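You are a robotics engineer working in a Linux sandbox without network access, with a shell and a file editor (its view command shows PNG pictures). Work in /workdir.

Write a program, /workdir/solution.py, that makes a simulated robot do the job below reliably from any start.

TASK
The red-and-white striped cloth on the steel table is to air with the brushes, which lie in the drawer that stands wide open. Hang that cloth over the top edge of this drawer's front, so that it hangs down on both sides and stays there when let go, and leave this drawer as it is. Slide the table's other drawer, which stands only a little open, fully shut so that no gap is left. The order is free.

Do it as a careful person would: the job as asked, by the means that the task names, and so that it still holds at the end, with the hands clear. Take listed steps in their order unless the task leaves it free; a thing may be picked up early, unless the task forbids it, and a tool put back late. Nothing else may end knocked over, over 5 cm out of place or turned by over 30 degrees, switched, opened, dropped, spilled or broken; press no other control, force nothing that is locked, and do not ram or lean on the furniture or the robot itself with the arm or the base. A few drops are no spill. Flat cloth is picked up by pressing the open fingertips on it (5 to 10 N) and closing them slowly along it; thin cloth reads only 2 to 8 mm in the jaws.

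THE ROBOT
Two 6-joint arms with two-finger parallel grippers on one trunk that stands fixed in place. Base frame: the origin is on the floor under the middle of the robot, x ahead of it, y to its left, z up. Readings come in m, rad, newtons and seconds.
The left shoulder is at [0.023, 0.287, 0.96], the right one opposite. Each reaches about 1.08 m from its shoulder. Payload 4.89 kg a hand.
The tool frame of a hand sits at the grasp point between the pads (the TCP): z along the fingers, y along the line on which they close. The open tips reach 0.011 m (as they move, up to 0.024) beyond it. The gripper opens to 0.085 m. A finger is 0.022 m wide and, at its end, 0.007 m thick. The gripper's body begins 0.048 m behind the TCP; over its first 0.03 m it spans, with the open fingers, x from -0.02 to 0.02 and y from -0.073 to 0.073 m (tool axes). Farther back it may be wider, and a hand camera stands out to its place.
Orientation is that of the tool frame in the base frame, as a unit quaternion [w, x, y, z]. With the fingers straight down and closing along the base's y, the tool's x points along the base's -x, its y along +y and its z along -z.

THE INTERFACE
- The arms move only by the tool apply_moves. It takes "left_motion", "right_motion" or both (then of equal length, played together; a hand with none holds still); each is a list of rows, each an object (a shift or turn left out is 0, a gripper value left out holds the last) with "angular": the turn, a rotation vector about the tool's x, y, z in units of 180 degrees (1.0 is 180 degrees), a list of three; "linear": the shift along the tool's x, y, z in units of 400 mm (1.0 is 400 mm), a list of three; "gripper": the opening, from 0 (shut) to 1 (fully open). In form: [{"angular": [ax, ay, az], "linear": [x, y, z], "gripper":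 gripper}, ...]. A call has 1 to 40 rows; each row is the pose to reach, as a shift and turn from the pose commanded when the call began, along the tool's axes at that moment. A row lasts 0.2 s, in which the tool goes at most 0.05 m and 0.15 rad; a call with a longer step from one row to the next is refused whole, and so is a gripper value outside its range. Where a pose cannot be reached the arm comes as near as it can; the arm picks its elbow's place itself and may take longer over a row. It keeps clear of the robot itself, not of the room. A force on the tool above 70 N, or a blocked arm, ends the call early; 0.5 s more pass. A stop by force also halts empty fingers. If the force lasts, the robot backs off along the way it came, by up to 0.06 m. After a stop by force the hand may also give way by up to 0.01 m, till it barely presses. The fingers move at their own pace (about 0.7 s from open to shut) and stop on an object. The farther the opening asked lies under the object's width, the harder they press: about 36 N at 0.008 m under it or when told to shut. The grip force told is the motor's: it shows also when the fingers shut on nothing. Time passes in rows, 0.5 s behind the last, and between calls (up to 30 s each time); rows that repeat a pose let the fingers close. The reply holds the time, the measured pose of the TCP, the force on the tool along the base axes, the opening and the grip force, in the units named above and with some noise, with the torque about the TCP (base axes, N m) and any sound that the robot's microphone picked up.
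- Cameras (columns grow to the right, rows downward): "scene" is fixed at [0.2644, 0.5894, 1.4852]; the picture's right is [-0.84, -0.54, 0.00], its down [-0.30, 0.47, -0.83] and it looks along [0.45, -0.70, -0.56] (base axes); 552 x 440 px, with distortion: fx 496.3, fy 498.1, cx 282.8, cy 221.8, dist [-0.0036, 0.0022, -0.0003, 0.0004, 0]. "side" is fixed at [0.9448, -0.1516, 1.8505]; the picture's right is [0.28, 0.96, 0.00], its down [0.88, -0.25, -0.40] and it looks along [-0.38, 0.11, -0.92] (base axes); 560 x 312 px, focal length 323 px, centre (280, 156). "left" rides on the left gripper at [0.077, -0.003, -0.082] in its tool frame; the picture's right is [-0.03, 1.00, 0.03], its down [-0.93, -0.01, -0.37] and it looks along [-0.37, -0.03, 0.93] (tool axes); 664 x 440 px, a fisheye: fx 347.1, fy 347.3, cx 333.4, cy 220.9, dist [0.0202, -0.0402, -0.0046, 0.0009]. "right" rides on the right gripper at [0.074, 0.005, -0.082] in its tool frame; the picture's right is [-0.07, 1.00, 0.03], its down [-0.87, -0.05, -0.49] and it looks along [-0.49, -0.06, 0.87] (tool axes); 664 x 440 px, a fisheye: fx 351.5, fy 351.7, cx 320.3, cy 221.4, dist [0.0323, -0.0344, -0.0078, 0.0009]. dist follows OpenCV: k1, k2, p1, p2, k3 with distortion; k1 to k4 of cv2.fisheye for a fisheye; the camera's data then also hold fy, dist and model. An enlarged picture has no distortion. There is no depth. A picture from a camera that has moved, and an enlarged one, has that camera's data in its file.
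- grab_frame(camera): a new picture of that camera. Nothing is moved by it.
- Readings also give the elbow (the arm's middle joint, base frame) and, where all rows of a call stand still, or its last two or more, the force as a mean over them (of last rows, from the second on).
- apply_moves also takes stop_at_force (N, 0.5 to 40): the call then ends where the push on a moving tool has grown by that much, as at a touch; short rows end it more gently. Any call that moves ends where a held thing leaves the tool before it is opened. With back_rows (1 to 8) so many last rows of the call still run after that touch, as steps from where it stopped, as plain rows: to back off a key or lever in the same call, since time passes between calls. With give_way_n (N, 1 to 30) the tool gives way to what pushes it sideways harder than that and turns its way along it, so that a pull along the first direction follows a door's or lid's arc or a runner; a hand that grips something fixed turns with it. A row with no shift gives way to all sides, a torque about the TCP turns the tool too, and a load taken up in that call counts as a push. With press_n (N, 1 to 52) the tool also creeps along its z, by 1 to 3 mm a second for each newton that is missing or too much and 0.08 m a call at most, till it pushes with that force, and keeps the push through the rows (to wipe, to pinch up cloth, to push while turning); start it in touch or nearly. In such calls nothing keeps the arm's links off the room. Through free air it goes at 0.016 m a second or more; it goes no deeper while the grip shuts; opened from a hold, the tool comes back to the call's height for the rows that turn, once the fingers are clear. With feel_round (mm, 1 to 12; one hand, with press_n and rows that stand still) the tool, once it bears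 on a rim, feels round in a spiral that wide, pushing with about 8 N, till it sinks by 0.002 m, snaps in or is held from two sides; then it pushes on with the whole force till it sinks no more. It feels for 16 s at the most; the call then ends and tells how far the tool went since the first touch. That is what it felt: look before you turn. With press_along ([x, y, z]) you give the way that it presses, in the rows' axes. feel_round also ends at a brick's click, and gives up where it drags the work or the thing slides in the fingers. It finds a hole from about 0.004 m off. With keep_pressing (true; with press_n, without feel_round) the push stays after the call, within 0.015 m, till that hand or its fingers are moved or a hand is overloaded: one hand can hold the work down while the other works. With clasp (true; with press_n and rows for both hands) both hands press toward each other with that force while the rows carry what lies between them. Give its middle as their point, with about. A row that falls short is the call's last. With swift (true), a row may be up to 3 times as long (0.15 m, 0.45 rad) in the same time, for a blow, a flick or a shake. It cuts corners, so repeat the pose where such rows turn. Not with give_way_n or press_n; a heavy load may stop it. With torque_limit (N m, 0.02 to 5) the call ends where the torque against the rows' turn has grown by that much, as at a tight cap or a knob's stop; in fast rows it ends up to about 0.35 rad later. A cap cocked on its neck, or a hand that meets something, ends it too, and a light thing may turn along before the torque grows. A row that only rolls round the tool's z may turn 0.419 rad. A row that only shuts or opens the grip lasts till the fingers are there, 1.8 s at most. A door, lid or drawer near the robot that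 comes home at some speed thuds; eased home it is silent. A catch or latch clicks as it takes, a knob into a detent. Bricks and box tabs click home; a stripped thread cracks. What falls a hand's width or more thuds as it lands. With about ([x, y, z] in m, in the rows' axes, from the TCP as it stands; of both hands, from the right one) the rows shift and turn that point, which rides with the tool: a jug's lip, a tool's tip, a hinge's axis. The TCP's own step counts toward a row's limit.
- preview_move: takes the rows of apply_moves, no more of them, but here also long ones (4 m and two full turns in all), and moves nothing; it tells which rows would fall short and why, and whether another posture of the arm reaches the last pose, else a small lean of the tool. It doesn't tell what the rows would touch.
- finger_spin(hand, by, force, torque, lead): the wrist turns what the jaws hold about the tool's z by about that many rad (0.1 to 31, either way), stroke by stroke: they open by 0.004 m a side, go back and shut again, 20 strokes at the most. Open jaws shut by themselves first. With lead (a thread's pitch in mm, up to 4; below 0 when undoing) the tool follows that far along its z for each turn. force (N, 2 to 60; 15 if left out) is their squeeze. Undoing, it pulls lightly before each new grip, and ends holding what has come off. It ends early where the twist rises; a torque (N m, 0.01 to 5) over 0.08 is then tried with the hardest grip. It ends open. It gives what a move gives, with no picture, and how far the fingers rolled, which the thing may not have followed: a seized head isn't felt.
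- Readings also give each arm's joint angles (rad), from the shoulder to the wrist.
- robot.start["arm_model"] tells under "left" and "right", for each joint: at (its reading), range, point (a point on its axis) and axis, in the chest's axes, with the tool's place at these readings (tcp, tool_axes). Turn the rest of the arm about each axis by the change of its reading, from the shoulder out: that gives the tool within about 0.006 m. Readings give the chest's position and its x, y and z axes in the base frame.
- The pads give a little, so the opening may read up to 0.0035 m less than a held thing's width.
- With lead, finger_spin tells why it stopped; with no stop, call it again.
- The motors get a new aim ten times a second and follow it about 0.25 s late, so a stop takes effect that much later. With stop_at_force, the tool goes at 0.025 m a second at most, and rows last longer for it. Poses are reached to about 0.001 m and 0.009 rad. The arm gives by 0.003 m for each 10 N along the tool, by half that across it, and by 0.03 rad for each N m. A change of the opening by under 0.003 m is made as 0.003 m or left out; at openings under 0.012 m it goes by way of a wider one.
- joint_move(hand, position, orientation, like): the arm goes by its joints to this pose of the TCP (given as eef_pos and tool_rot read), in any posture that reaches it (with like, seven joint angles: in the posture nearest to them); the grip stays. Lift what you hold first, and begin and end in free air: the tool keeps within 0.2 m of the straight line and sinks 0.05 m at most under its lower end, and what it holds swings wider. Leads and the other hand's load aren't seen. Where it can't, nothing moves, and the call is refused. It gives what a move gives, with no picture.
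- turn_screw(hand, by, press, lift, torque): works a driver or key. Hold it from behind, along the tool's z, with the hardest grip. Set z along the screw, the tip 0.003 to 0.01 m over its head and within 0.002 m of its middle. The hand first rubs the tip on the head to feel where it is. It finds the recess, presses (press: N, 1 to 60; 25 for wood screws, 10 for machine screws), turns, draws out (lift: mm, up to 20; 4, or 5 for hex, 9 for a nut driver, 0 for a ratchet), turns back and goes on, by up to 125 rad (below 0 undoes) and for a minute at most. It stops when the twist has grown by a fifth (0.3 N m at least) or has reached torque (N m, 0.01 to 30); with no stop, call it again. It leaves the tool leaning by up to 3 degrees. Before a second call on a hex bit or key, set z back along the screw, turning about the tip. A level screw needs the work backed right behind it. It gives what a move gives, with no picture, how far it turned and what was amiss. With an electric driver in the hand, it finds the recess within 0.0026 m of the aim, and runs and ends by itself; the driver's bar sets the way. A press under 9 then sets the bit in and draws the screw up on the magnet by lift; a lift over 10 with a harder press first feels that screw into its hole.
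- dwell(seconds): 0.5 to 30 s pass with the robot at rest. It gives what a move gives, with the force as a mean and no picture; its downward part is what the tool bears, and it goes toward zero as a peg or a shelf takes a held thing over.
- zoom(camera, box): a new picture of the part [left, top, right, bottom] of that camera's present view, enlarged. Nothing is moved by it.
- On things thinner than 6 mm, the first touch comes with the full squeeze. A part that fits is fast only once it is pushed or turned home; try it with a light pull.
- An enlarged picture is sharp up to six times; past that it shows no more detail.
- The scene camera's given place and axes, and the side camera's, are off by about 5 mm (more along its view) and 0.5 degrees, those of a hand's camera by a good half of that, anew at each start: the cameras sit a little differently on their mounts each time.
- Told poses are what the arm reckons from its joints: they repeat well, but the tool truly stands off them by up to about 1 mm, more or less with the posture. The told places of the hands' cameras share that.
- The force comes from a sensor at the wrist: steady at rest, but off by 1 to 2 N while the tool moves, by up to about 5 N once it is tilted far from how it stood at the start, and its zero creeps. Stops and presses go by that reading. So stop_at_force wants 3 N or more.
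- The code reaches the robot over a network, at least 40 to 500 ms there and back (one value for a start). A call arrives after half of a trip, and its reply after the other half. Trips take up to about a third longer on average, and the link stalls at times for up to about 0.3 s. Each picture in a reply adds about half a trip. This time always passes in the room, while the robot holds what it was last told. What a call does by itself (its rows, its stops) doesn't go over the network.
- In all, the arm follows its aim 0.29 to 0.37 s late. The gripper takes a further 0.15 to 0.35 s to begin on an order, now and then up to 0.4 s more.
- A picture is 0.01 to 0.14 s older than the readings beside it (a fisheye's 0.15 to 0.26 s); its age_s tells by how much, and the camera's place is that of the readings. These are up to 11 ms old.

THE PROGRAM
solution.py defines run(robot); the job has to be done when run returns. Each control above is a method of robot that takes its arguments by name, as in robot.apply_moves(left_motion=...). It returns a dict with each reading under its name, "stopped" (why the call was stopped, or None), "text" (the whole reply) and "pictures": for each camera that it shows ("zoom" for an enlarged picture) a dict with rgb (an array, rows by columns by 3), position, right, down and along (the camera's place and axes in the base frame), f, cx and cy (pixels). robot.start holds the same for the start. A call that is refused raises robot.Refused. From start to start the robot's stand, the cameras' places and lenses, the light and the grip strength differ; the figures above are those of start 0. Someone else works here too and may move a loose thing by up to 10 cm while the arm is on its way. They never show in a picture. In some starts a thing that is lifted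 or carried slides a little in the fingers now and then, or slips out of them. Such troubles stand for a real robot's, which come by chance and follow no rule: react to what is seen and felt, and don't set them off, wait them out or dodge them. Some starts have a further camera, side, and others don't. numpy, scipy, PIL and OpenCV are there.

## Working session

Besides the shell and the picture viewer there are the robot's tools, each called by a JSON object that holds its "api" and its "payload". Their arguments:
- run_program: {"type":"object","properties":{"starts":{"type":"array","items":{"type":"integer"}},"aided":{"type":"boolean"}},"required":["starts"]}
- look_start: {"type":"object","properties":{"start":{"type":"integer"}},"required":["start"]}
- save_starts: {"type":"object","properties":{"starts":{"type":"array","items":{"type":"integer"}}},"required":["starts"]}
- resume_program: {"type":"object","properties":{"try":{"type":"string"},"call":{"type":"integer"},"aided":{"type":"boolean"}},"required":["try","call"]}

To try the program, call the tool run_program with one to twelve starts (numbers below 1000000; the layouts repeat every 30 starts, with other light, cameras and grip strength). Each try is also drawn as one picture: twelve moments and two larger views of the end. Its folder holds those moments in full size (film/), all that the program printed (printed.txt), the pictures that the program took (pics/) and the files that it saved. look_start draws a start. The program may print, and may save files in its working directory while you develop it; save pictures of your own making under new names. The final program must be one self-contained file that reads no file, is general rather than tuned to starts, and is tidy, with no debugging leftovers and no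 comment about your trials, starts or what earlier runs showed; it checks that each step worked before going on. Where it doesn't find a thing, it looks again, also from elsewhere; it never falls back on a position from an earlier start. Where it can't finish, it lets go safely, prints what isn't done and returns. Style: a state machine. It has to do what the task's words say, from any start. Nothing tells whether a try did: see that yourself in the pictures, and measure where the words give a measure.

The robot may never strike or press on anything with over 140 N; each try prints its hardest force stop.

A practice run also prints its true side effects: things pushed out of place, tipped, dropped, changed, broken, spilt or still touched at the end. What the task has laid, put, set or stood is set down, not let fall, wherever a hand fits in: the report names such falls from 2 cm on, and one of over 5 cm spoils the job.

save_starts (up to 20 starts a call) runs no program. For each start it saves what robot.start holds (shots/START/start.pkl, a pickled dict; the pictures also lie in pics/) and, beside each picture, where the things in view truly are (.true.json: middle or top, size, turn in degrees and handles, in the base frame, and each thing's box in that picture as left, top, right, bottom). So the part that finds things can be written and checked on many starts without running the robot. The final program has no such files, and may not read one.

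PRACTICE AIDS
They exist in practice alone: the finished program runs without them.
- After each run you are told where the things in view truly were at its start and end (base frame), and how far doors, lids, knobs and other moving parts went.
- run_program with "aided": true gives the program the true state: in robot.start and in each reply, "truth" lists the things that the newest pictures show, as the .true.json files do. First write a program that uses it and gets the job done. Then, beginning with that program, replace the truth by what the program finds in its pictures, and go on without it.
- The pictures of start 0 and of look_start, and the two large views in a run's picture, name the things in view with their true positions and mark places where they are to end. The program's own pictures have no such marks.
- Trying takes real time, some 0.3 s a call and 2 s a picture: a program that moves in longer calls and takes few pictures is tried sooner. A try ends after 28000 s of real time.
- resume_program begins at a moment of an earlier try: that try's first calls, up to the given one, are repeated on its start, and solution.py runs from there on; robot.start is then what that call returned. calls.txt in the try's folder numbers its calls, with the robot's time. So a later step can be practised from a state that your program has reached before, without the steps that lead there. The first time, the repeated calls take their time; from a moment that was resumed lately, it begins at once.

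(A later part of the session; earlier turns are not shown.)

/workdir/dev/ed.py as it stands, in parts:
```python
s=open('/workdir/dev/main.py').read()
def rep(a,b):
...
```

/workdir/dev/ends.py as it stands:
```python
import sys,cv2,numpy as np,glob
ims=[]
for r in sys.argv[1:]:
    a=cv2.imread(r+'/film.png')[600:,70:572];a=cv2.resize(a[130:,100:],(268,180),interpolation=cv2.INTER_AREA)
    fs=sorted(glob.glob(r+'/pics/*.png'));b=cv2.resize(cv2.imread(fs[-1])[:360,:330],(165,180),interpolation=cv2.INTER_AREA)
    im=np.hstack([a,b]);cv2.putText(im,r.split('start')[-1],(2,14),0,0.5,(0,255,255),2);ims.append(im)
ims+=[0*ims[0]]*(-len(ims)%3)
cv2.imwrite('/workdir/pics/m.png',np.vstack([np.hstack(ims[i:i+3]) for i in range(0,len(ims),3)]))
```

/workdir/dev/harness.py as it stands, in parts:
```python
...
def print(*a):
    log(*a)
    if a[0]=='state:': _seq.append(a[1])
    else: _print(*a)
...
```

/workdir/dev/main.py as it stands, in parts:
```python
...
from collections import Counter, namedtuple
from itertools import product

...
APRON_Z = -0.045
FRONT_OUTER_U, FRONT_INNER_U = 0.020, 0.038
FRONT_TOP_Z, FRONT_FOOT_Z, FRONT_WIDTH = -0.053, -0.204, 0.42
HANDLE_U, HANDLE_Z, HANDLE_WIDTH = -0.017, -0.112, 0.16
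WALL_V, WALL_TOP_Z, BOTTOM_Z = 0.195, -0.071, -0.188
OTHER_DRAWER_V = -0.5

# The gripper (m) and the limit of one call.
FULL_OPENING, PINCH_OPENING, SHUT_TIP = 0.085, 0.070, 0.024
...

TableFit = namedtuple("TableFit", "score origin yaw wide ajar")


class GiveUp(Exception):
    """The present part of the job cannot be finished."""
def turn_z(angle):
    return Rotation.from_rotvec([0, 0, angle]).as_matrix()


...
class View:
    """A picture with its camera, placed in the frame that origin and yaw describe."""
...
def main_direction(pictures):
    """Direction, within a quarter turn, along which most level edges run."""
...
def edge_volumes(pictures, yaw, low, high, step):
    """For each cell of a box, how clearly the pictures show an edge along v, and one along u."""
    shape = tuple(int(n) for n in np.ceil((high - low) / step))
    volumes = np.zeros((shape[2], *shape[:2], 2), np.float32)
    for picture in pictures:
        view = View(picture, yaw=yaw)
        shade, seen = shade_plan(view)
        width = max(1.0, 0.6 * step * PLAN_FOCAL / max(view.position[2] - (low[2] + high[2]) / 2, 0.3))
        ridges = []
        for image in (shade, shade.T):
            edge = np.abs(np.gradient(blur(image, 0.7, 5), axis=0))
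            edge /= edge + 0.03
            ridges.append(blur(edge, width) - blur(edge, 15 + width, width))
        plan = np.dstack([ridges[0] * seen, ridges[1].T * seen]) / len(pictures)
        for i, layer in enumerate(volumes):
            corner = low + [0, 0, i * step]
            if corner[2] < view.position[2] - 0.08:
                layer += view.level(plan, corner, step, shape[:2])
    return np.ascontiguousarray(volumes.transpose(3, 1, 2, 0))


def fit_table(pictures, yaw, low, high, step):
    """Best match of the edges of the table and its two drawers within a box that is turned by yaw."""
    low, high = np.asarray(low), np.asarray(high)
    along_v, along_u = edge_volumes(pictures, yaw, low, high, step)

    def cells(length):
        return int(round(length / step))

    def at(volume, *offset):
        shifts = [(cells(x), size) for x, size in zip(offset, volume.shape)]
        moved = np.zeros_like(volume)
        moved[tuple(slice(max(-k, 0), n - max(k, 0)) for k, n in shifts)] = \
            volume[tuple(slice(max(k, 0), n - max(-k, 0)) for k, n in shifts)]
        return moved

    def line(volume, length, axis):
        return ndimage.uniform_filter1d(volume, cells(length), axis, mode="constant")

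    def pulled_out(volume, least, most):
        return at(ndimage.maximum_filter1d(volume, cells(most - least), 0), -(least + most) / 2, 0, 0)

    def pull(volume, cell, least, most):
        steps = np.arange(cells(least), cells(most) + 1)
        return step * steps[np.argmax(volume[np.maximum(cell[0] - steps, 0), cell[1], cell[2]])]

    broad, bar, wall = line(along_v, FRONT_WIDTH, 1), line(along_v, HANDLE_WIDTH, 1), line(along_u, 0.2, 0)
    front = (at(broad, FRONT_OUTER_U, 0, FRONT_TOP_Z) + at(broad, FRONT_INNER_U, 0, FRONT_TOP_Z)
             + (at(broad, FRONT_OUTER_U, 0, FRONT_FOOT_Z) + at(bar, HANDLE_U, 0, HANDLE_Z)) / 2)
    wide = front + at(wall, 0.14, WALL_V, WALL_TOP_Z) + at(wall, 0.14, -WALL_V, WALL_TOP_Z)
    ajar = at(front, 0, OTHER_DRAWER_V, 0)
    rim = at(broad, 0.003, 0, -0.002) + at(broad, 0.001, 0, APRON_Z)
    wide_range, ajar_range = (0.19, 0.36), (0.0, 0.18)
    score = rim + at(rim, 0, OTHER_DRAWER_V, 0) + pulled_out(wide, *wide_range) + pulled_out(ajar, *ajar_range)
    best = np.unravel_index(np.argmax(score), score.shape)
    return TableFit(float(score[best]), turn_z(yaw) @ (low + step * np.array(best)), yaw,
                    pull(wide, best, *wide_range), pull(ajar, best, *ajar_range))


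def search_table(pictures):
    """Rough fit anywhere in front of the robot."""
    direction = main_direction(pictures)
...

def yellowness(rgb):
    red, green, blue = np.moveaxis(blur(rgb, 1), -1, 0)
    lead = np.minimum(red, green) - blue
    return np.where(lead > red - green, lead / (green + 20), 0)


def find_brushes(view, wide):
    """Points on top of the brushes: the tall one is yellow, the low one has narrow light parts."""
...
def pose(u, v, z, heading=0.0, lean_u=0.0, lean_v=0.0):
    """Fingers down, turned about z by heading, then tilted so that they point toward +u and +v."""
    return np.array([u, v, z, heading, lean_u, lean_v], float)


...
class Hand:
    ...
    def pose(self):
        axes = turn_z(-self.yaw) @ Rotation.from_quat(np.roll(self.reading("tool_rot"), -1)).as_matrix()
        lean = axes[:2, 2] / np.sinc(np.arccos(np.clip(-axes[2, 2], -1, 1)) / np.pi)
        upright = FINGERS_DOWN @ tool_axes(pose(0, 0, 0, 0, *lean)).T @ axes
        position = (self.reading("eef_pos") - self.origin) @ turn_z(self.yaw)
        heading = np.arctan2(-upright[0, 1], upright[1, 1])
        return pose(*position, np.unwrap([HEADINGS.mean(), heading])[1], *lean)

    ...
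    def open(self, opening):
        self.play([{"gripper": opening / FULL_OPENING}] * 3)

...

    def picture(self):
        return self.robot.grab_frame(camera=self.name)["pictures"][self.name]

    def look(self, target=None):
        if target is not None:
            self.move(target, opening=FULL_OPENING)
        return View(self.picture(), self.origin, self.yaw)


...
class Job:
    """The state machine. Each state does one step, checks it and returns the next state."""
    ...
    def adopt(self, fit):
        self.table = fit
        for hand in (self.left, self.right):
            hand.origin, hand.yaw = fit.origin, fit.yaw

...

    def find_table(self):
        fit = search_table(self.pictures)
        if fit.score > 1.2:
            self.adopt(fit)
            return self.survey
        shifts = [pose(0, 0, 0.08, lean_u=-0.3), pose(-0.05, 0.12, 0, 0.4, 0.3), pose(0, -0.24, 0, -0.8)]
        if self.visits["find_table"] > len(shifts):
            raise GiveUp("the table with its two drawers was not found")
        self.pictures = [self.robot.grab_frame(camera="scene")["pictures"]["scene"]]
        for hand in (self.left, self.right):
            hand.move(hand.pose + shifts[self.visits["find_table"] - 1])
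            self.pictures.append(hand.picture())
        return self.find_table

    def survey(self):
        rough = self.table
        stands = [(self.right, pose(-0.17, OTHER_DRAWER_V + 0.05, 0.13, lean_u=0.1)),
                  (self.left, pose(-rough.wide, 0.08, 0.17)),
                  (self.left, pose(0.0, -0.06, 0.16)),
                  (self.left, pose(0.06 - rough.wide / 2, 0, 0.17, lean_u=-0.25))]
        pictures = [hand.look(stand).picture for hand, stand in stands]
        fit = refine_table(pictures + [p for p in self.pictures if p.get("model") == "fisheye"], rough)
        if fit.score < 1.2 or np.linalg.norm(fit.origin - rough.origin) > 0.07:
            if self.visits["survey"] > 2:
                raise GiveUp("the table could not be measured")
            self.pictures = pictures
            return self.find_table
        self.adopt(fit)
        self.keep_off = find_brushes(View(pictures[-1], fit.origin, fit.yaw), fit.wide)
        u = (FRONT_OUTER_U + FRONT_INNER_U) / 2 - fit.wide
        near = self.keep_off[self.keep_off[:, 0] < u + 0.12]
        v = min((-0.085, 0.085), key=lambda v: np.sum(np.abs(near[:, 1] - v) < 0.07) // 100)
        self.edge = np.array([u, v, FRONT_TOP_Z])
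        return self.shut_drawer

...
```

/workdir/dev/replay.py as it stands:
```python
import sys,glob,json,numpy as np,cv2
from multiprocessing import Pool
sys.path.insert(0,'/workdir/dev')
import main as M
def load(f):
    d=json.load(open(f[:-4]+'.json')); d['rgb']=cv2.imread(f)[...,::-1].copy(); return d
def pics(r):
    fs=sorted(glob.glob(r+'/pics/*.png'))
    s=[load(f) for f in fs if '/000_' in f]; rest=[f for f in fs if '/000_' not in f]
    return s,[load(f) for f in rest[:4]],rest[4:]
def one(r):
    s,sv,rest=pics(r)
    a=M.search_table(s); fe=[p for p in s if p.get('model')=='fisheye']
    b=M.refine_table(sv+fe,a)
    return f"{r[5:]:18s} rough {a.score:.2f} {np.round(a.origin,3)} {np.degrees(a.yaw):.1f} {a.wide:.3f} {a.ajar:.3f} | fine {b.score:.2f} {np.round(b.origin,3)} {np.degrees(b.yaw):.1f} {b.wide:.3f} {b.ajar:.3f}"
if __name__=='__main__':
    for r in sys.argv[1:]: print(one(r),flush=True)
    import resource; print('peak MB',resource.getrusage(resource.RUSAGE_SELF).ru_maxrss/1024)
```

```bash
cd /workdir && python - <<'EOF'
p='dev/main.py'
s=open(p).read()
def rep(a,b,n=1):
    global s
    assert s.count(a)==n,(a,s.count(a))
    s=s.replace(a,b)
i=s.index('def fit_table('); j=s.index('def yellowness(')
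s=s[:i]+'''def fit_table(pictures, yaw, low, high, step):
    """Best match of the edges of the table and its two drawers, with the origin in a box turned by yaw."""
    counts = np.ceil((high - low) / step).astype(int)
    along_v, along_u = edge_volumes(pictures, yaw, low + TABLE_LOW, high + TABLE_HIGH, step)
    broad, bar, wall = (ndimage.uniform_filter1d(volume, round(length / step), axis) for volume, length, axis
                        in ((along_v, FRONT_WIDTH, 1), (along_v, HANDLE_WIDTH, 1), (along_u, 0.2, 0)))

    def at(volume, *offset):
        corner = np.round((offset - TABLE_LOW) / step).astype(int)
        return volume[tuple(map(slice, corner, corner + counts))]

    def front(pull, v=OTHER_DRAWER_V):
        outer, inner, handle = FRONT_OUTER_U - pull, FRONT_INNER_U - pull, HANDLE_U - pull
        return (at(broad, outer, v, FRONT_TOP_Z) + at(broad, inner, v, FRONT_TOP_Z)
                + (at(broad, outer, v, FRONT_FOOT_Z) + at(bar, handle, v, HANDLE_Z)) / 2)

    def front_and_walls(pull):
        return front(pull, 0) + sum(at(wall, 0.14 - pull, v, WALL_TOP_Z) for v in (-WALL_V, WALL_V))

    drawers = (front_and_walls, np.arange(0.19, 0.345, step)), (front, np.arange(0.0, 0.18, step))
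    score = sum(at(broad, 0.003, v, -0.002) + at(broad, 0.001, v, APRON_Z) for v in (0, OTHER_DRAWER_V))
    score += sum(reduce(np.maximum, map(drawer, pulls)) for drawer, pulls in drawers)
    best = np.unravel_index(np.argmax(score), score.shape)
    return TableFit(float(score[best]), turn_z(yaw) @ (low + step * np.array(best)), yaw,
                    *(max(pulls, key=lambda pull: drawer(pull)[best]) for drawer, pulls in drawers))


def search_table(pictures):
    """Rough fit anywhere in front of the robot."""
    direction = main_direction(pictures)
    fits = [fit_table(pictures, yaw, np.array([0.4, -0.6, 0.7]), np.array([1.1, 0.7, 1.06]), 0.006)
            for yaw in (direction, direction - np.pi / 2) if abs(yaw) < 1.25]
    return max(fits, key=lambda fit: fit.score)


def refine_table(pictures, rough):
    yaw = main_direction(pictures)
    yaw -= np.pi / 2 * round((yaw - rough.yaw) / (np.pi / 2))
    origin = rough.origin @ turn_z(yaw)
    return fit_table(pictures, yaw, origin - 0.07, origin + 0.07, 0.002)


'''+s[j:]
rep('from itertools import product','from functools import reduce\nfrom itertools import product')
rep('OTHER_DRAWER_V = -0.5\n','OTHER_DRAWER_V = -0.5\nTABLE_LOW, TABLE_HIGH = np.array([-0.37, -0.71, -0.21]), np.array([0.06, 0.22, 0.01])  # box round all that\n')
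rep("    return np.ascontiguousarray(volumes.transpose(3, 1, 2, 0))","    return volumes.transpose(3, 1, 2, 0)")
open(p,'w').write(s)
EOF
cat > dev/rough.py <<'EOF'
import sys,glob,json,pickle,time,numpy as np,resource
sys.path.insert(0,'/workdir/dev')
import main as M
def truth(d):
    for f in glob.glob(d+'/pics/*.true.json'):
        for t in json.load(open(f))['things']:
            if t['name']=='tea towel' or t['name']=='glass cloth': pass
            if t['name']=='towel drawer':
                yaw=np.arctan2(-t['axis'][1],-t['axis'][0])
                return np.array(t['centre'])-M.turn_z(yaw)@[0.168-t['now'],-0.5,-0.145],yaw
if __name__=='__main__':
  for d in sys.argv[1:]:
    P=pickle.load(open(d+'/start.pkl','rb'))['pictures'];o,y=truth(d);t=time.process_time()
    a=M.search_table(list(P.values()));e=(a.origin-o)@M.turn_z(y)
    print(f"{d[6:]:6s} n{len(P)} {a.score:.2f} err {np.round(e*1000).astype(int)} {np.degrees(a.yaw-y):.1f} {a.wide:.3f} {a.ajar:.3f} {time.process_time()-t:.1f}s",'<<<<' if np.linalg.norm(e)>0.035 else '',flush=True)
  print('peak MB',resource.getrusage(resource.RUSAGE_SELF).ru_maxrss/1024)
EOF
python dev/rough.py shots/10?? ; time python dev/replay.py runs/021_start12[45] runs/019_start11[01]
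```

```text
1000   n4 2.55 err [-4 -3  2] 0.1 0.328 0.096 1.7s 
1001   n4 2.26 err [-1  9 -1] -0.3 0.316 0.102 1.6s 
1002   n4 2.50 err [-11   0   8] 0.2 0.322 0.096 1.5s 
1003   n4 2.67 err [-3  0 -2] 0.2 0.304 0.096 1.5s 
1004   n4 2.43 err [-3  1  1] -0.2 0.328 0.096 1.6s 
1005   n4 2.42 err [-1  1 -2] 0.4 0.322 0.102 1.5s 
1006   n4 2.56 err [-3 -2 -2] -0.4 0.304 0.096 1.6s 
1007   n4 2.14 err [-16   3  11] 0.2 0.292 0.090 1.5s 
1008   n4 2.37 err [-5 -5  8] -0.2 0.322 0.096 1.6s 
1009   n4 2.34 err [-11  -3   7] -0.0 0.286 0.096 1.5s 
1010   n4 1.96 err [-7 -6 10] 0.2 0.280 0.096 1.5s 
1011   n4 2.24 err [-1  0  5] -0.4 0.322 0.096 1.6s 
1012   n4 2.57 err [-4  2  3] -0.2 0.316 0.096 1.6s 
1013   n4 2.92 err [-4 -2 -2] -0.2 0.328 0.096 1.5s 
1014   n4 2.38 err [-3 -3  7] -0.2 0.322 0.096 1.6s 
1015   n4 2.23 err [-15  -8  15] -0.2 0.322 0.096 1.6s 
1016   n4 2.53 err [-6 -3  4] -0.4 0.328 0.096 1.5s 
1017   n4 1.62 err [-3 -4 10] -0.0 0.328 0.102 1.5s 
1018   n4 2.09 err [-6 -7 -8] 0.7 0.316 0.102 2.8s 
1019   n4 2.91 err [-11  -7  10] -0.2 0.322 0.096 1.6s 
peak MB 299.39453125
021_start124       rough 1.96 [0.761 0.262 0.898] 4.3 0.322 0.096 | fine 2.20 [0.762 0.264 0.896] 4.4 0.330 0.100
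021_start125       rough 1.88 [0.868 0.096 0.838] -5.2 0.340 0.132 | fine 1.80 [0.813 0.067 0.886] -5.2 0.296 0.102
019_start110       rough 1.98 [0.818 0.049 0.904] -6.3 0.322 0.102 | fine 2.60 [0.812 0.049 0.912] -6.6 0.320 0.098
019_start111       rough 1.96 [0.827 0.199 0.91 ] 3.8 0.334 0.138 | fine 1.63 [0.791 0.199 0.91 ] 3.8 0.300 0.100
peak MB 659.2421875
real	0m16.832s
user	0m17.305s
sys	0m1.773s
```

{"api": "save_starts", "payload": {"starts": [1020,1021,1022,1023,1024,1025,1026,1027,1028,1029,1030,1031,1032,1033,1034,1035,1036,1037,1038,1039]}}

```text
shots/1020: start.pkl, pics/000_scene.true.json, pics/000_right.true.json, pics/000_left.true.json, pics/000_side.true.json
shots/1021: start.pkl, pics/000_scene.true.json, pics/000_right.true.json, pics/000_left.true.json, pics/000_side.true.json
shots/1022: start.pkl, pics/000_scene.true.json, pics/000_right.true.json, pics/000_left.true.json, pics/000_side.true.json
shots/1023: start.pkl, pics/000_scene.true.json, pics/000_right.true.json, pics/000_left.true.json, pics/000_side.true.json
shots/1024: start.pkl, pics/000_scene.true.json, pics/000_right.true.json, pics/000_left.true.json, pics/000_side.true.json
shots/1025: start.pkl, pics/000_scene.true.json, pics/000_right.true.json, pics/000_left.true.json, pics/000_side.true.json
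shots/1026: start.pkl, pics/000_scene.true.json, pics/000_right.true.json, pics/000_left.true.json, pics/000_side.true.json
shots/1027: start.pkl, pics/000_scene.true.json, pics/000_right.true.json, pics/000_left.true.json, pics/000_side.true.json
shots/1028: start.pkl, pics/000_scene.true.json, pics/000_right.true.json, pics/000_left.true.json, pics/000_side.true.json
shots/1029: start.pkl, pics/000_scene.true.json, pics/000_right.true.json, pics/000_left.true.json, pics/000_side.true.json
shots/1030: start.pkl, pics/000_scene.true.json, pics/000_right.true.json, pics/000_left.true.json, pics/000_side.true.json
shots/1031: start.pkl, pics/000_scene.true.json, pics/000_right.true.json, pics/000_left.true.json, pics/000_side.true.json
shots/1032: start.pkl, pics/000_scene.true.json, pics/000_right.true.json, pics/000_left.true.json, pics/000_side.true.json
shots/1033: start.pkl, pics/000_scene.true.json, pics/000_right.true.json, pics/000_left.true.json, pics/000_side.true.json
shots/1034: start.pkl, pics/000_scene.true.json, pics/000_right.true.json, pics/000_left.true.json, pics/000_side.true.json
shots/1035: start.pkl, pics/000_scene.true.json, pics/000_right.true.json, pics/000_left.true.json, pics/000_side.true.json
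shots/1036: start.pkl, pics/000_scene.true.json, pics/000_right.true.json, pics/000_left.true.json, pics/000_side.true.json
shots/1037: start.pkl, pics/000_scene.true.json, pics/000_right.true.json, pics/000_left.true.json, pics/000_side.true.json
shots/1038: start.pkl, pics/000_scene.true.json, pics/000_right.true.json, pics/000_left.true.json, pics/000_side.true.json
shots/1039: start.pkl, pics/000_scene.true.json, pics/000_right.true.json, pics/000_left.true.json, pics/000_side.true.json
```

{"api": "save_starts", "payload": {"starts": [1040,1041,1042,1043,1044,1045,1046,1047,1048,1049,1050,1051,1052,1053,1054,1055,1056,1057,1058,125]}}

```text
shots/1040: start.pkl, pics/000_scene.true.json, pics/000_right.true.json, pics/000_left.true.json, pics/000_side.true.json
shots/1041: start.pkl, pics/000_scene.true.json, pics/000_right.true.json, pics/000_left.true.json, pics/000_side.true.json
shots/1042: start.pkl, pics/000_scene.true.json, pics/000_right.true.json, pics/000_left.true.json, pics/000_side.true.json
shots/1043: start.pkl, pics/000_scene.true.json, pics/000_right.true.json, pics/000_left.true.json, pics/000_side.true.json
shots/1044: start.pkl, pics/000_scene.true.json, pics/000_right.true.json, pics/000_left.true.json, pics/000_side.true.json
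shots/1045: start.pkl, pics/000_scene.true.json, pics/000_right.true.json, pics/000_left.true.json, pics/000_side.true.json
shots/1046: start.pkl, pics/000_scene.true.json, pics/000_right.true.json, pics/000_left.true.json, pics/000_side.true.json
shots/1047: start.pkl, pics/000_scene.true.json, pics/000_right.true.json, pics/000_left.true.json, pics/000_side.true.json
shots/1048: start.pkl, pics/000_scene.true.json, pics/000_right.true.json, pics/000_left.true.json, pics/000_side.true.json
shots/1049: start.pkl, pics/000_scene.true.json, pics/000_right.true.json, pics/000_left.true.json, pics/000_side.true.json
shots/1050: start.pkl, pics/000_scene.true.json, pics/000_right.true.json, pics/000_left.true.json, pics/000_side.true.json
shots/1051: start.pkl, pics/000_scene.true.json, pics/000_right.true.json, pics/000_left.true.json, pics/000_side.true.json
shots/1052: start.pkl, pics/000_scene.true.json, pics/000_right.true.json, pics/000_left.true.json, pics/000_side.true.json
shots/1053: start.pkl, pics/000_scene.true.json, pics/000_right.true.json, pics/000_left.true.json, pics/000_side.true.json
shots/1054: start.pkl, pics/000_scene.true.json, pics/000_right.true.json, pics/000_left.true.json, pics/000_side.true.json
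shots/1055: start.pkl, pics/000_scene.true.json, pics/000_right.true.json, pics/000_left.true.json, pics/000_side.true.json
shots/1056: start.pkl, pics/000_scene.true.json, pics/000_right.true.json, pics/000_left.true.json, pics/000_side.true.json
shots/1057: start.pkl, pics/000_scene.true.json, pics/000_right.true.json, pics/000_left.true.json, pics/000_side.true.json
shots/1058: start.pkl, pics/000_scene.true.json, pics/000_right.true.json, pics/000_left.true.json, pics/000_side.true.json
shots/125: start.pkl, pics/000_scene.true.json, pics/000_right.true.json, pics/000_left.true.json, pics/000_side.true.json
```

```bash
cd /workdir && python dev/rough.py shots/* > /tmp/r_all.txt; grep -c . /tmp/r_all.txt; grep '<<<<' /tmp/r_all.txt; awk '{print $2}' /tmp/r_all.txt | sort | uniq -c; sed 's/list(P.values())/[v for k,v in P.items() if k!="side"]/' dev/rough.py > dev/rough_ns.py; python dev/rough_ns.py shots/* > /tmp/r_ns.txt; echo without side; grep '<<<<' /tmp/r_ns.txt
python - <<'EOF'
import sys,glob,pickle,numpy as np
sys.path.insert(0,'dev')
import main as M, rough
L=[];R=[];B=[]
for d in glob.glob('shots/*'):
    s=pickle.load(open(d+'/start.pkl','rb'));o,y=rough.truth(d)
    L.append([*((s['left_eef_pos']-o)@M.turn_z(y)),np.degrees(y)]);R.append((s['right_eef_pos']-o)@M.turn_z(y));B.append([*s['left_eef_pos'],*s['right_eef_pos'],*s['left_tool_rot'],*s['right_tool_rot']])
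np.set_printoptions(precision=3,suppress=True,linewidth=150)
for X in (L,R,B): print(np.min(X,0),np.max(X,0))
EOF
```

```text
91
125    n4 1.88 err [ 54  39 -51] -0.1 0.340 0.132 2.0s <<<<
8      n4 2.15 err [ 10  39 -20] -0.3 0.340 0.102 2.1s <<<<
      1 MB
     90 n4
without side
1052   n4 1.92 err [43  1  0] 0.4 0.334 0.150 1.4s <<<<
1054   n4 2.12 err [ 27  20 -28] 0.4 0.310 0.108 1.5s <<<<
125    n4 2.11 err [ 48  33 -45] -0.1 0.334 0.030 1.5s <<<<
21     n4 1.60 err [41 -7  6] -0.5 0.334 0.144 1.5s <<<<
8      n4 2.04 err [  9  40 -20] -0.2 0.340 0.102 1.4s <<<<
[-0.432 -0.085  0.187 -6.34 ] [ 0.032  0.098  0.296 42.158]
[-0.424 -0.624  0.188] [-0.132 -0.264  0.295]
[ 0.384  0.041  1.079  0.454 -0.53   1.078 -0.001 -0.002  1.    -0.002 -0.002 -0.002  1.    -0.001] [ 0.65   0.309  1.198  0.651 -0.176  1.193  0.001  0.002  1.     0.001  0.002  0.002  1.     0.002]
```

```bash
cd /workdir && python - <<'EOF'
p='dev/main.py'
s=open(p).read()
i=s.index('    def find_table(self):'); j=s.index('        self.keep_off = find_brushes(')
s=s[:i]+'''    def find_table(self):
        """Fit the table roughly, adding views from other places so that its distance shows."""
        shifts = [pose(0.17, 0, 0.03), pose(-0.2, 0.12, 0.05, 0.3, 0.2), pose(0, -0.24, 0, -0.6)]
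        if self.visits["find_table"] > len(shifts):
            raise GiveUp("the table with its two drawers was not found")
        for hand in (self.left, self.right):
            self.pictures.append(hand.look(hand.pose + shifts[self.visits["find_table"] - 1]).picture)
        fit = search_table(self.pictures)
        if fit.score < LEAST_SCORE:
            return self.find_table
        self.adopt(fit)
        return self.survey

    def survey(self):
        """Measure the table from close by till two fits agree, and choose a stretch of edge clear of the brushes."""
        if self.visits["survey"] > 3:
            raise GiveUp("the table could not be measured")
        rough = self.table
        stands = [(self.right, pose(-0.17, OTHER_DRAWER_V + 0.05, 0.13, lean_u=0.1)),
                  (self.left, pose(0.0, -0.06, 0.16)),
                  (self.left, pose(-rough.wide, 0.08, 0.17)),
                  (self.left, pose(0.06 - rough.wide / 2, 0, 0.17, lean_u=-0.25))]
        self.pictures += [hand.look(stand).picture for hand, stand in stands]
        fit = refine_table([p for p in self.pictures if p.get("model") == "fisheye"], search_table(self.pictures))
        if fit.score < LEAST_SCORE:
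            return self.find_table
        self.adopt(fit)
        if np.linalg.norm(fit.origin - rough.origin) > 0.04:
            return self.survey
'''+s[j:]
s=s.replace('find_brushes(View(pictures[-1],','find_brushes(View(self.pictures[-1],')
s=s.replace('''TableFit = namedtuple("TableFit", "score origin yaw wide ajar")
''','''TableFit = namedtuple("TableFit", "score origin yaw wide ajar")
LEAST_SCORE = 1.0  # of a fit that counts as the table
''')
a='''    def picture(self):
        return self.robot.grab_frame(camera=self.name)["pictures"][self.name]

'''
assert a in s
s=s.replace(a,'').replace('return View(self.picture(), self.origin, self.yaw)','return View(self.robot.grab_frame(camera=self.name)["pictures"][self.name], self.origin, self.yaw)')
assert '.picture()' not in s
open(p,'w').write(s)
s=open('dev/replay.py').read()
s=s.replace("a=M.search_table(s);","a=M.search_table(s[:3]+sv);")
open('dev/replay.py','w').write(s)
EOF
time python dev/replay.py runs/021_* runs/019_* runs/020_*
```

```text
021_start124       rough 1.56 [0.76  0.263 0.898] 4.4 0.328 0.096 | fine 2.21 [0.762 0.261 0.898] 4.4 0.330 0.102
021_start125       rough 1.08 [0.811 0.065 0.886] -5.2 0.292 0.096 | fine 1.80 [0.813 0.067 0.886] -5.2 0.296 0.102
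021_start126       rough 1.64 [0.798 0.146 0.904] -0.7 0.328 0.102 | fine 2.24 [0.798 0.148 0.902] -0.7 0.330 0.100
021_start127       rough 1.98 [0.792 0.26  0.904] 4.0 0.328 0.102 | fine 2.78 [0.791 0.266 0.902] 4.0 0.330 0.102
021_start128       rough 1.54 [0.711 0.262 0.91 ] 6.5 0.322 0.102 | fine 1.99 [0.713 0.264 0.906] 6.5 0.328 0.100
021_start129       rough 1.44 [0.79  0.116 0.904] -4.7 0.328 0.102 | fine 2.09 [0.79  0.118 0.904] -4.7 0.330 0.100
021_start23090     rough 2.01 [0.812 0.048 0.898] -6.4 0.304 0.102 | fine 2.74 [0.812 0.048 0.898] -6.5 0.308 0.098
021_start250828    rough 1.82 [0.641 0.232 0.898] 42.7 0.286 0.102 | fine 2.33 [0.641 0.238 0.892] 42.7 0.292 0.100
021_start4718      rough 1.39 [0.717 0.258 0.892] 6.6 0.328 0.102 | fine 1.93 [0.719 0.26  0.892] 6.5 0.332 0.104
021_start517441    rough 1.83 [0.798 0.22  0.898] 5.0 0.292 0.102 | fine 2.70 [0.798 0.222 0.898] 5.0 0.292 0.100
021_start803216    rough 1.34 [0.821 0.083 0.91 ] -6.0 0.328 0.102 | fine 2.12 [0.821 0.083 0.91 ] -6.0 0.332 0.102
021_start91352     rough 2.06 [0.816 0.152 0.91 ] -4.5 0.328 0.096 | fine 2.71 [0.823 0.156 0.906] -4.5 0.332 0.100
019_start100       rough 2.14 [0.796 0.123 0.91 ] 0.2 0.292 0.102 | fine 2.99 [0.798 0.127 0.906] 0.3 0.292 0.100
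019_start101       rough 1.74 [0.81  0.101 0.892] -3.5 0.328 0.096 | fine 2.64 [0.81  0.103 0.89 ] -3.5 0.330 0.098
019_start102       rough 1.52 [0.815 0.142 0.904] -4.4 0.328 0.102 | fine 2.35 [0.818 0.146 0.9  ] -4.4 0.330 0.100
019_start103       rough 1.74 [0.784 0.129 0.892] -4.2 0.328 0.096 | fine 2.69 [0.784 0.133 0.89 ] -4.2 0.330 0.098
019_start104       rough 1.48 [0.758 0.177 0.886] 0.7 0.310 0.096 | fine 2.14 [0.76  0.177 0.886] 0.7 0.316 0.100
019_start105       rough 1.79 [0.799 0.204 0.898] 5.1 0.328 0.102 | fine 2.21 [0.793 0.207 0.902] 5.1 0.326 0.098
019_start106       rough 1.69 [0.804 0.16  0.886] -0.6 0.334 0.102 | fine 2.52 [0.802 0.166 0.886] -0.6 0.330 0.100
019_start107       rough 1.92 [0.812 0.2   0.892] -1.1 0.328 0.102 | fine 2.53 [0.81  0.204 0.89 ] -1.1 0.330 0.100
019_start108       rough 1.89 [0.729 0.217 0.904] 3.8 0.328 0.102 | fine 2.73 [0.727 0.217 0.908] 3.8 0.330 0.102
019_start109       rough 1.78 [0.744 0.247 0.898] 4.2 0.274 0.096 | fine 2.11 [0.75  0.248 0.892] 4.2 0.282 0.100
019_start110       rough 1.73 [0.813 0.045 0.91 ] -6.6 0.316 0.096 | fine 2.63 [0.811 0.049 0.914] -6.6 0.318 0.098
019_start111       rough 1.46 [0.791 0.197 0.91 ] 3.8 0.298 0.102 | fine 1.63 [0.791 0.199 0.91 ] 3.8 0.300 0.100
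020_start112       rough 1.59 [0.59  0.238 0.898] 40.1 0.322 0.096 | fine 1.88 [0.59  0.24  0.896] 40.1 0.328 0.100
020_start113       rough 1.58 [0.744 0.17  0.892] 1.5 0.328 0.102 | fine 2.50 [0.742 0.171 0.892] 1.6 0.330 0.100
020_start114       rough 1.51 [0.822 0.145 0.898] -4.6 0.334 0.102 | fine 2.37 [0.819 0.151 0.902] -4.6 0.330 0.098
020_start115       rough 1.65 [0.806 0.202 0.886] 4.9 0.316 0.102 | fine 2.46 [0.804 0.201 0.886] 5.0 0.318 0.100
020_start116       rough 2.12 [0.814 0.079 0.91 ] -5.9 0.328 0.096 | fine 2.86 [0.817 0.082 0.91 ] -5.9 0.330 0.098
020_start117       rough 1.81 [0.819 0.148 0.892] -3.5 0.328 0.096 | fine 2.68 [0.819 0.148 0.89 ] -3.5 0.330 0.096
020_start118       rough 1.18 [0.569 0.239 0.91 ] 42.7 0.328 0.102 | fine 2.11 [0.57  0.24  0.906] 42.7 0.330 0.102
020_start119       rough 1.76 [0.759 0.171 0.892] -1.6 0.328 0.096 | fine 2.95 [0.759 0.171 0.892] -1.6 0.330 0.100
020_start120       rough 1.79 [0.81  0.122 0.898] -0.7 0.328 0.096 | fine 2.60 [0.812 0.122 0.898] -0.7 0.330 0.100
020_start121       rough 1.64 [0.798 0.219 0.892] 4.9 0.328 0.096 | fine 2.04 [0.798 0.221 0.89 ] 4.9 0.328 0.096
020_start122       rough 1.64 [0.822 0.146 0.91 ] -4.5 0.292 0.096 | fine 2.71 [0.826 0.15  0.908] -4.5 0.300 0.100
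020_start123       rough 1.99 [0.749 0.105 0.898] -5.3 0.310 0.096 | fine 2.69 [0.751 0.109 0.898] -5.3 0.314 0.098
peak MB 704.15625
real	3m18.193s
user	3m19.471s
sys	0m18.641s
```

```bash
cd /workdir && sed -i 's/^LEAST_SCORE = 1.0/LEAST_SCORE = 0.8/' dev/main.py && cat > dev/x3.py <<'EOF'


def run(robot):
    robot.start["pictures"].pop("side", None)
    job = Job(robot)
    adopt = job.adopt
    def show(fit):
        print("fit %.2f" % fit.score, np.round(fit.origin, 3), "%.1f %.3f %.3f" % (np.degrees(fit.yaw), fit.wide, fit.ajar))
        adopt(fit)
    job.adopt = show
    job.shut_drawer = None
    job.run()
EOF
cat dev/main.py dev/x3.py > solution.py
```

```text
(no output)
```

{"api": "run_program", "payload": {"starts": [125,8,21,1052,1054,118], "aided": true}}

```text
start 125: the program ran to its end; ended at 21 s after 12 calls; force stops 0; side effects: none; picture: runs/025_start125/film.png
truly, at the start (base frame, m): towel drawer middle [0.834, -0.442, 0.744], slid to 0.1 (shut 0.0, open 0.336); glass cloth middle [0.979, 0.05, 0.892], its own corners [[0.859, 0.137, 0.891], [0.859, 0.131, 0.893], [1.114, 0.084, 0.893], [1.116, 0.086, 0.891]], 56% lying open; brush drawer middle [0.683, 0.074, 0.744], slid to 0.2968 (shut 0.0, open 0.336); scrubbing brush middle [0.656, 0.14, 0.744], turned -95.0 degrees
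truly, at the end (base frame, m): towel drawer middle [0.834, -0.442, 0.744], slid to 0.1 (shut 0.0, open 0.336); glass cloth middle [0.979, 0.05, 0.892], its own corners [[0.859, 0.137, 0.891], [0.859, 0.131, 0.893], [1.114, 0.084, 0.893], [1.116, 0.086, 0.891]], 56% lying open; brush drawer middle [0.683, 0.074, 0.744], slid to 0.2968 (shut 0.0, open 0.336); scrubbing brush middle [0.656, 0.14, 0.744], turned -95.0 degrees; bottle brush middle [0.81, 0.063, 0.734], turned -95.0 degrees; tea towel middle [0.943, -0.473, 0.891], its own corners [[0.786, -0.303, 0.891], [0.775, -0.608, 0.891], [1.082, -0.63, 0.891], [1.093, -0.325, 0.891]], 100% lying open; glass cloth middle [1.009, 0.279, 0.892], its own corners [[0.878, 0.348, 0.891], [0.879, 0.342, 0.893], [1.138, 0.33, 0.893], [1.14, 0.333, 0.891]], 56% lying open; spare towel middle [0.9, -0.447, 0.703], its own corners [[0.8, -0.593, 0.702], [0.809, -0.592, 0.704], [0.834, -0.293, 0.704], [0.833, -0.293, 0.702]], 54% lying open
truly, parts that move: towel drawer slides from 0 (shut) to 336 (open) mm: 100 at the start, 100 to 100 on the way, 100 at the end; brush drawer slides from 0 (shut) to 336 (open) mm: 296.8 at the start, 296.8 to 296.8 on the way, 296.8 at the end
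state: find_table
fit 1.77 [0.811 0.062 0.886] -5.4 0.298 0.096
state: survey
fit 2.45 [0.813 0.065 0.886] -5.3 0.298 0.100
not done: the other drawer is not shut; the cloth is not hung

start 8: the program ran to its end; ended at 17 s after 12 calls; force stops 0; side effects: none; picture: runs/025_start8/film.png
truly, at the start (base frame, m): towel drawer middle [0.838, -0.23, 0.761], slid to 0.1 (shut 0.0, open 0.336); glass cloth middle [0.884, 0.281, 0.909], its own corners [[0.749, 0.343, 0.908], [0.751, 0.337, 0.91], [1.011, 0.34, 0.91], [1.012, 0.343, 0.908]], 56% lying open; brush drawer middle [0.556, 0.243, 0.761], slid to 0.33 (shut 0.0, open 0.336); scrubbing brush middle [0.509, 0.296, 0.761], turned -67.0 degrees; bottle brush middle [0.675, 0.254, 0.751], turned -93.0 degrees
truly, at the end (base frame, m): towel drawer middle [0.838, -0.23, 0.761], slid to 0.1 (shut 0.0, open 0.336); glass cloth middle [0.884, 0.281, 0.909], its own corners [[0.749, 0.343, 0.908], [0.751, 0.337, 0.91], [1.011, 0.34, 0.91], [1.012, 0.343, 0.908]], 56% lying open; brush drawer middle [0.556, 0.243, 0.761], slid to 0.33 (shut 0.0, open 0.336); scrubbing brush middle [0.509, 0.296, 0.761], turned -67.0 degrees; bottle brush middle [0.675, 0.254, 0.751], turned -93.0 degrees; tea towel middle [0.951, -0.239, 0.908], its own corners [[0.764, -0.103, 0.908], [0.813, -0.405, 0.908], [1.119, -0.366, 0.908], [1.07, -0.065, 0.908]], 100% lying open; glass cloth middle [0.869, 0.511, 0.909], its own corners [[0.727, 0.553, 0.908], [0.729, 0.547, 0.91], [0.986, 0.587, 0.91], [0.987, 0.59, 0.908]], 56% lying open; spare towel middle [0.904, -0.222, 0.72], its own corners [[0.835, -0.385, 0.719], [0.844, -0.383, 0.721], [0.809, -0.085, 0.721], [0.809, -0.084, 0.719]], 54%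 lying open
truly, parts that move: towel drawer slides from 0 (shut) to 336 (open) mm: 100 at the start, 100 to 100 on the way, 100 at the end; brush drawer slides from 0 (shut) to 336 (open) mm: 330 at the start, 330 to 330 on the way, 330 at the end
state: find_table
fit 1.56 [0.712 0.264 0.904] 6.2 0.328 0.102
state: survey
fit 2.09 [0.712 0.264 0.904] 6.2 0.330 0.102
not done: the other drawer is not shut; the cloth is not hung

start 21: the program ran to its end; ended at 19 s after 12 calls; force stops 0; side effects: none; picture: runs/025_start21/film.png
truly, at the start (base frame, m): towel drawer middle [0.895, -0.295, 0.747], slid to 0.1 (shut 0.0, open 0.336); glass cloth middle [0.963, 0.214, 0.896], its own corners [[0.83, 0.281, 0.895], [0.831, 0.275, 0.897], [1.091, 0.268, 0.897], [1.093, 0.27, 0.895]], 56% lying open; scrubbing brush middle [0.619, 0.252, 0.747], turned -86.0 degrees; brush drawer middle [0.655, 0.191, 0.747], slid to 0.3078 (shut 0.0, open 0.336); bottle brush middle [0.782, 0.199, 0.737], turned -86.0 degrees
truly, at the end (base frame, m): towel drawer middle [0.895, -0.295, 0.747], slid to 0.1 (shut 0.0, open 0.336); glass cloth middle [0.963, 0.214, 0.896], its own corners [[0.83, 0.281, 0.895], [0.831, 0.275, 0.897], [1.091, 0.268, 0.897], [1.093, 0.27, 0.895]], 56% lying open; brush drawer middle [0.655, 0.191, 0.747], slid to 0.3078 (shut 0.0, open 0.336); scrubbing brush middle [0.619, 0.252, 0.747], turned -86.0 degrees; bottle brush middle [0.782, 0.199, 0.737], turned -86.0 degrees; tea towel middle [1.007, -0.309, 0.895], its own corners [[0.826, -0.165, 0.895], [0.863, -0.468, 0.895], [1.17, -0.443, 0.895], [1.133, -0.14, 0.895]], 100% lying open; glass cloth middle [0.957, 0.444, 0.896], its own corners [[0.817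, 0.492, 0.895], [0.818, 0.486, 0.897], [1.077, 0.515, 0.897], [1.078, 0.518, 0.895]], 56% lying open; spare towel middle [0.961, -0.29, 0.706], its own corners [[0.885, -0.45, 0.706], [0.894, -0.447, 0.708], [0.872, -0.148, 0.708], [0.872, -0.148, 0.706]], 54% lying open
truly, parts that move: towel drawer slides from 0 (shut) to 336 (open) mm: 100 at the start, 100 to 100 on the way, 100 at the end; brush drawer slides from 0 (shut) to 336 (open) mm: 307.8 at the start, 307.8 to 307.8 on the way, 307.8 at the end
state: find_table
fit 1.42 [0.791 0.194 0.892] 3.6 0.304 0.102
state: survey
fit 1.84 [0.791 0.199 0.894] 3.7 0.308 0.100
not done: the other drawer is not shut; the cloth is not hung

start 1052: the program ran to its end; ended at 20 s after 12 calls; force stops 0; side effects: none; picture: runs/025_start1052/film.png
truly, at the start (base frame, m): towel drawer middle [0.854, -0.349, 0.747], slid to 0.1 (shut 0.0, open 0.336); glass cloth middle [0.993, 0.144, 0.896], its own corners [[0.871, 0.23, 0.895], [0.871, 0.223, 0.897], [1.127, 0.179, 0.897], [1.129, 0.182, 0.895]], 56% lying open; scrubbing brush middle [0.678, 0.229, 0.747], turned -94.0 degrees; brush drawer middle [0.705, 0.163, 0.747], slid to 0.2871 (shut 0.0, open 0.336); bottle brush middle [0.833, 0.154, 0.738], turned -94.0 degrees
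truly, at the end (base frame, m): towel drawer middle [0.854, -0.349, 0.747], slid to 0.1 (shut 0.0, open 0.336); glass cloth middle [0.993, 0.144, 0.896], its own corners [[0.871, 0.23, 0.895], [0.871, 0.223, 0.897], [1.127, 0.179, 0.897], [1.129, 0.182, 0.895]], 56% lying open; brush drawer middle [0.705, 0.163, 0.747], slid to 0.2871 (shut 0.0, open 0.336); scrubbing brush middle [0.678, 0.229, 0.747], turned -94.0 degrees; bottle brush middle [0.833, 0.154, 0.738], turned -94.0 degrees; tea towel middle [0.963, -0.379, 0.895], its own corners [[0.804, -0.212, 0.895], [0.797, -0.517, 0.895], [1.105, -0.535, 0.895], [1.111, -0.23, 0.895]], 100% lying open; glass cloth middle [1.02, 0.373, 0.896], its own corners [[0.888, 0.441, 0.895], [0.888, 0.434, 0.897], [1.148, 0.426, 0.897], [1.15, 0.429, 0.895]], 56% lying open; spare towel middle [0.92, -0.354, 0.707], its own corners [[0.822, -0.501, 0.706], [0.831, -0.501, 0.708], [0.852, -0.201, 0.708], [0.851, -0.201, 0.706]], 54% lying open
truly, parts that move: towel drawer slides from 0 (shut) to 336 (open) mm: 100 at the start, 100 to 100 on the way, 100 at the end; brush drawer slides from 0 (shut) to 336 (open) mm: 287.1 at the start, 287.1 to 287.1 on the way, 287.1 at the end
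state: find_table
fit 1.87 [0.822 0.156 0.892] -4.2 0.286 0.102
state: survey
fit 2.29 [0.823 0.156 0.892] -4.5 0.288 0.100
not done: the other drawer is not shut; the cloth is not hung

start 1054: the program ran to its end; ended at 15 s after 12 calls; force stops 0; side effects: none; picture: runs/025_start1054/film.png
truly, at the start (base frame, m): towel drawer middle [0.872, -0.232, 0.763], slid to 0.1 (shut 0.0, open 0.336); glass cloth middle [0.936, 0.276, 0.911], its own corners [[0.803, 0.343, 0.911], [0.804, 0.337, 0.912], [1.064, 0.331, 0.912], [1.066, 0.334, 0.911]], 56% lying open; brush drawer middle [0.648, 0.253, 0.763], slid to 0.2889 (shut 0.0, open 0.336); scrubbing brush middle [0.611, 0.314, 0.763], turned -86.0 degrees; bottle brush middle [0.775, 0.262, 0.753], turned -86.0 degrees
truly, at the end (base frame, m): towel drawer middle [0.872, -0.232, 0.763], slid to 0.1 (shut 0.0, open 0.336); glass cloth middle [0.936, 0.276, 0.911], its own corners [[0.803, 0.343, 0.911], [0.804, 0.337, 0.912], [1.064, 0.331, 0.912], [1.066, 0.334, 0.911]], 56% lying open; brush drawer middle [0.648, 0.253, 0.763], slid to 0.2889 (shut 0.0, open 0.336); scrubbing brush middle [0.611, 0.314, 0.763], turned -86.0 degrees; bottle brush middle [0.775, 0.262, 0.753], turned -86.0 degrees; tea towel middle [0.985, -0.246, 0.91], its own corners [[0.803, -0.103, 0.911], [0.841, -0.406, 0.911], [1.148, -0.379, 0.911], [1.109, -0.076, 0.911]], 100% lying open; glass cloth middle [0.929, 0.507, 0.911], its own corners [[0.788, 0.554, 0.911], [0.79, 0.548, 0.912], [1.048, 0.579, 0.912], [1.049, 0.582, 0.911]], 56% lying open; spare towel middle [0.938, -0.227, 0.722], its own corners [[0.863, -0.387, 0.722], [0.872, -0.385, 0.723], [0.848, -0.086, 0.723], [0.848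, -0.086, 0.722]], 54% lying open
truly, parts that move: towel drawer slides from 0 (shut) to 336 (open) mm: 100 at the start, 100 to 100 on the way, 100 at the end; brush drawer slides from 0 (shut) to 336 (open) mm: 288.9 at the start, 288.9 to 288.9 on the way, 288.9 at the end
state: find_table
fit 2.07 [0.76  0.258 0.916] 4.5 0.280 0.096
state: survey
fit 2.66 [0.764 0.263 0.912] 4.5 0.288 0.100
not done: the other drawer is not shut; the cloth is not hung

start 118: the program ran to its end; ended at 20 s after 12 calls; force stops 0; side effects: none; picture: runs/025_start118/film.png
truly, at the start (base frame, m): towel drawer middle [0.959, -0.083, 0.761], slid to 0.1 (shut 0.0, open 0.336); glass cloth middle [0.694, 0.356, 0.909], its own corners [[0.549, 0.326, 0.908], [0.553, 0.322, 0.91], [0.761, 0.478, 0.91], [0.76, 0.481, 0.908]], 56% lying open; glass cloth middle [0.546, 0.532, 0.909], its own corners [[0.406, 0.482, 0.908], [0.411, 0.479, 0.91], [0.595, 0.663, 0.91], [0.594, 0.666, 0.908]], 56% lying open; brush drawer middle [0.452, 0.131, 0.761], slid to 0.33 (shut 0.0, open 0.336)
truly, at the end (base frame, m): towel drawer middle [0.959, -0.083, 0.761], slid to 0.1 (shut 0.0, open 0.336); glass cloth middle [0.694, 0.356, 0.909], its own corners [[0.549, 0.326, 0.908], [0.553, 0.322, 0.91], [0.761, 0.478, 0.91], [0.76, 0.481, 0.908]], 56% lying open; brush drawer middle [0.452, 0.131, 0.761], slid to 0.33 (shut 0.0, open 0.336); scrubbing brush middle [0.4, 0.161, 0.761], turned -97.0 degrees; bottle brush middle [0.546, 0.217, 0.751], turned -48.0 degrees; tea towel middle [1.056, -0.024, 0.908], its own corners [[0.825, -0.025, 0.908], [1.043, -0.239, 0.908], [1.266, -0.027, 0.908], [1.049, 0.186, 0.908]], 100% lying open; glass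 cloth middle [0.546, 0.532, 0.909], its own corners [[0.406, 0.482, 0.908], [0.411, 0.479, 0.91], [0.595, 0.663, 0.91], [0.594, 0.666, 0.908]], 56% lying open; spare towel middle [1.008, -0.038, 0.72], its own corners [[1.048, -0.211, 0.719], [1.054, -0.203, 0.721], [0.85, 0.017, 0.721], [0.849, 0.016, 0.719]], 54% lying open
truly, parts that move: towel drawer slides from 0 (shut) to 336 (open) mm: 100 at the start, 100 to 100 on the way, 100 at the end; brush drawer slides from 0 (shut) to 336 (open) mm: 330 at the start, 330 to 330 on the way, 330 at the end
state: find_table
fit 1.31 [0.572 0.236 0.904] 42.8 0.328 0.102
state: survey
fit 2.16 [0.569 0.239 0.906] 42.7 0.328 0.100
not done: the other drawer is not shut; the cloth is not hung
```

```bash
cd /workdir && cp dev/main.py solution.py && awk 'length>120' solution.py | wc -l && python dev/ends.py runs/021_* && cp pics/m.png pics/ends021.png
```

```text
0
```

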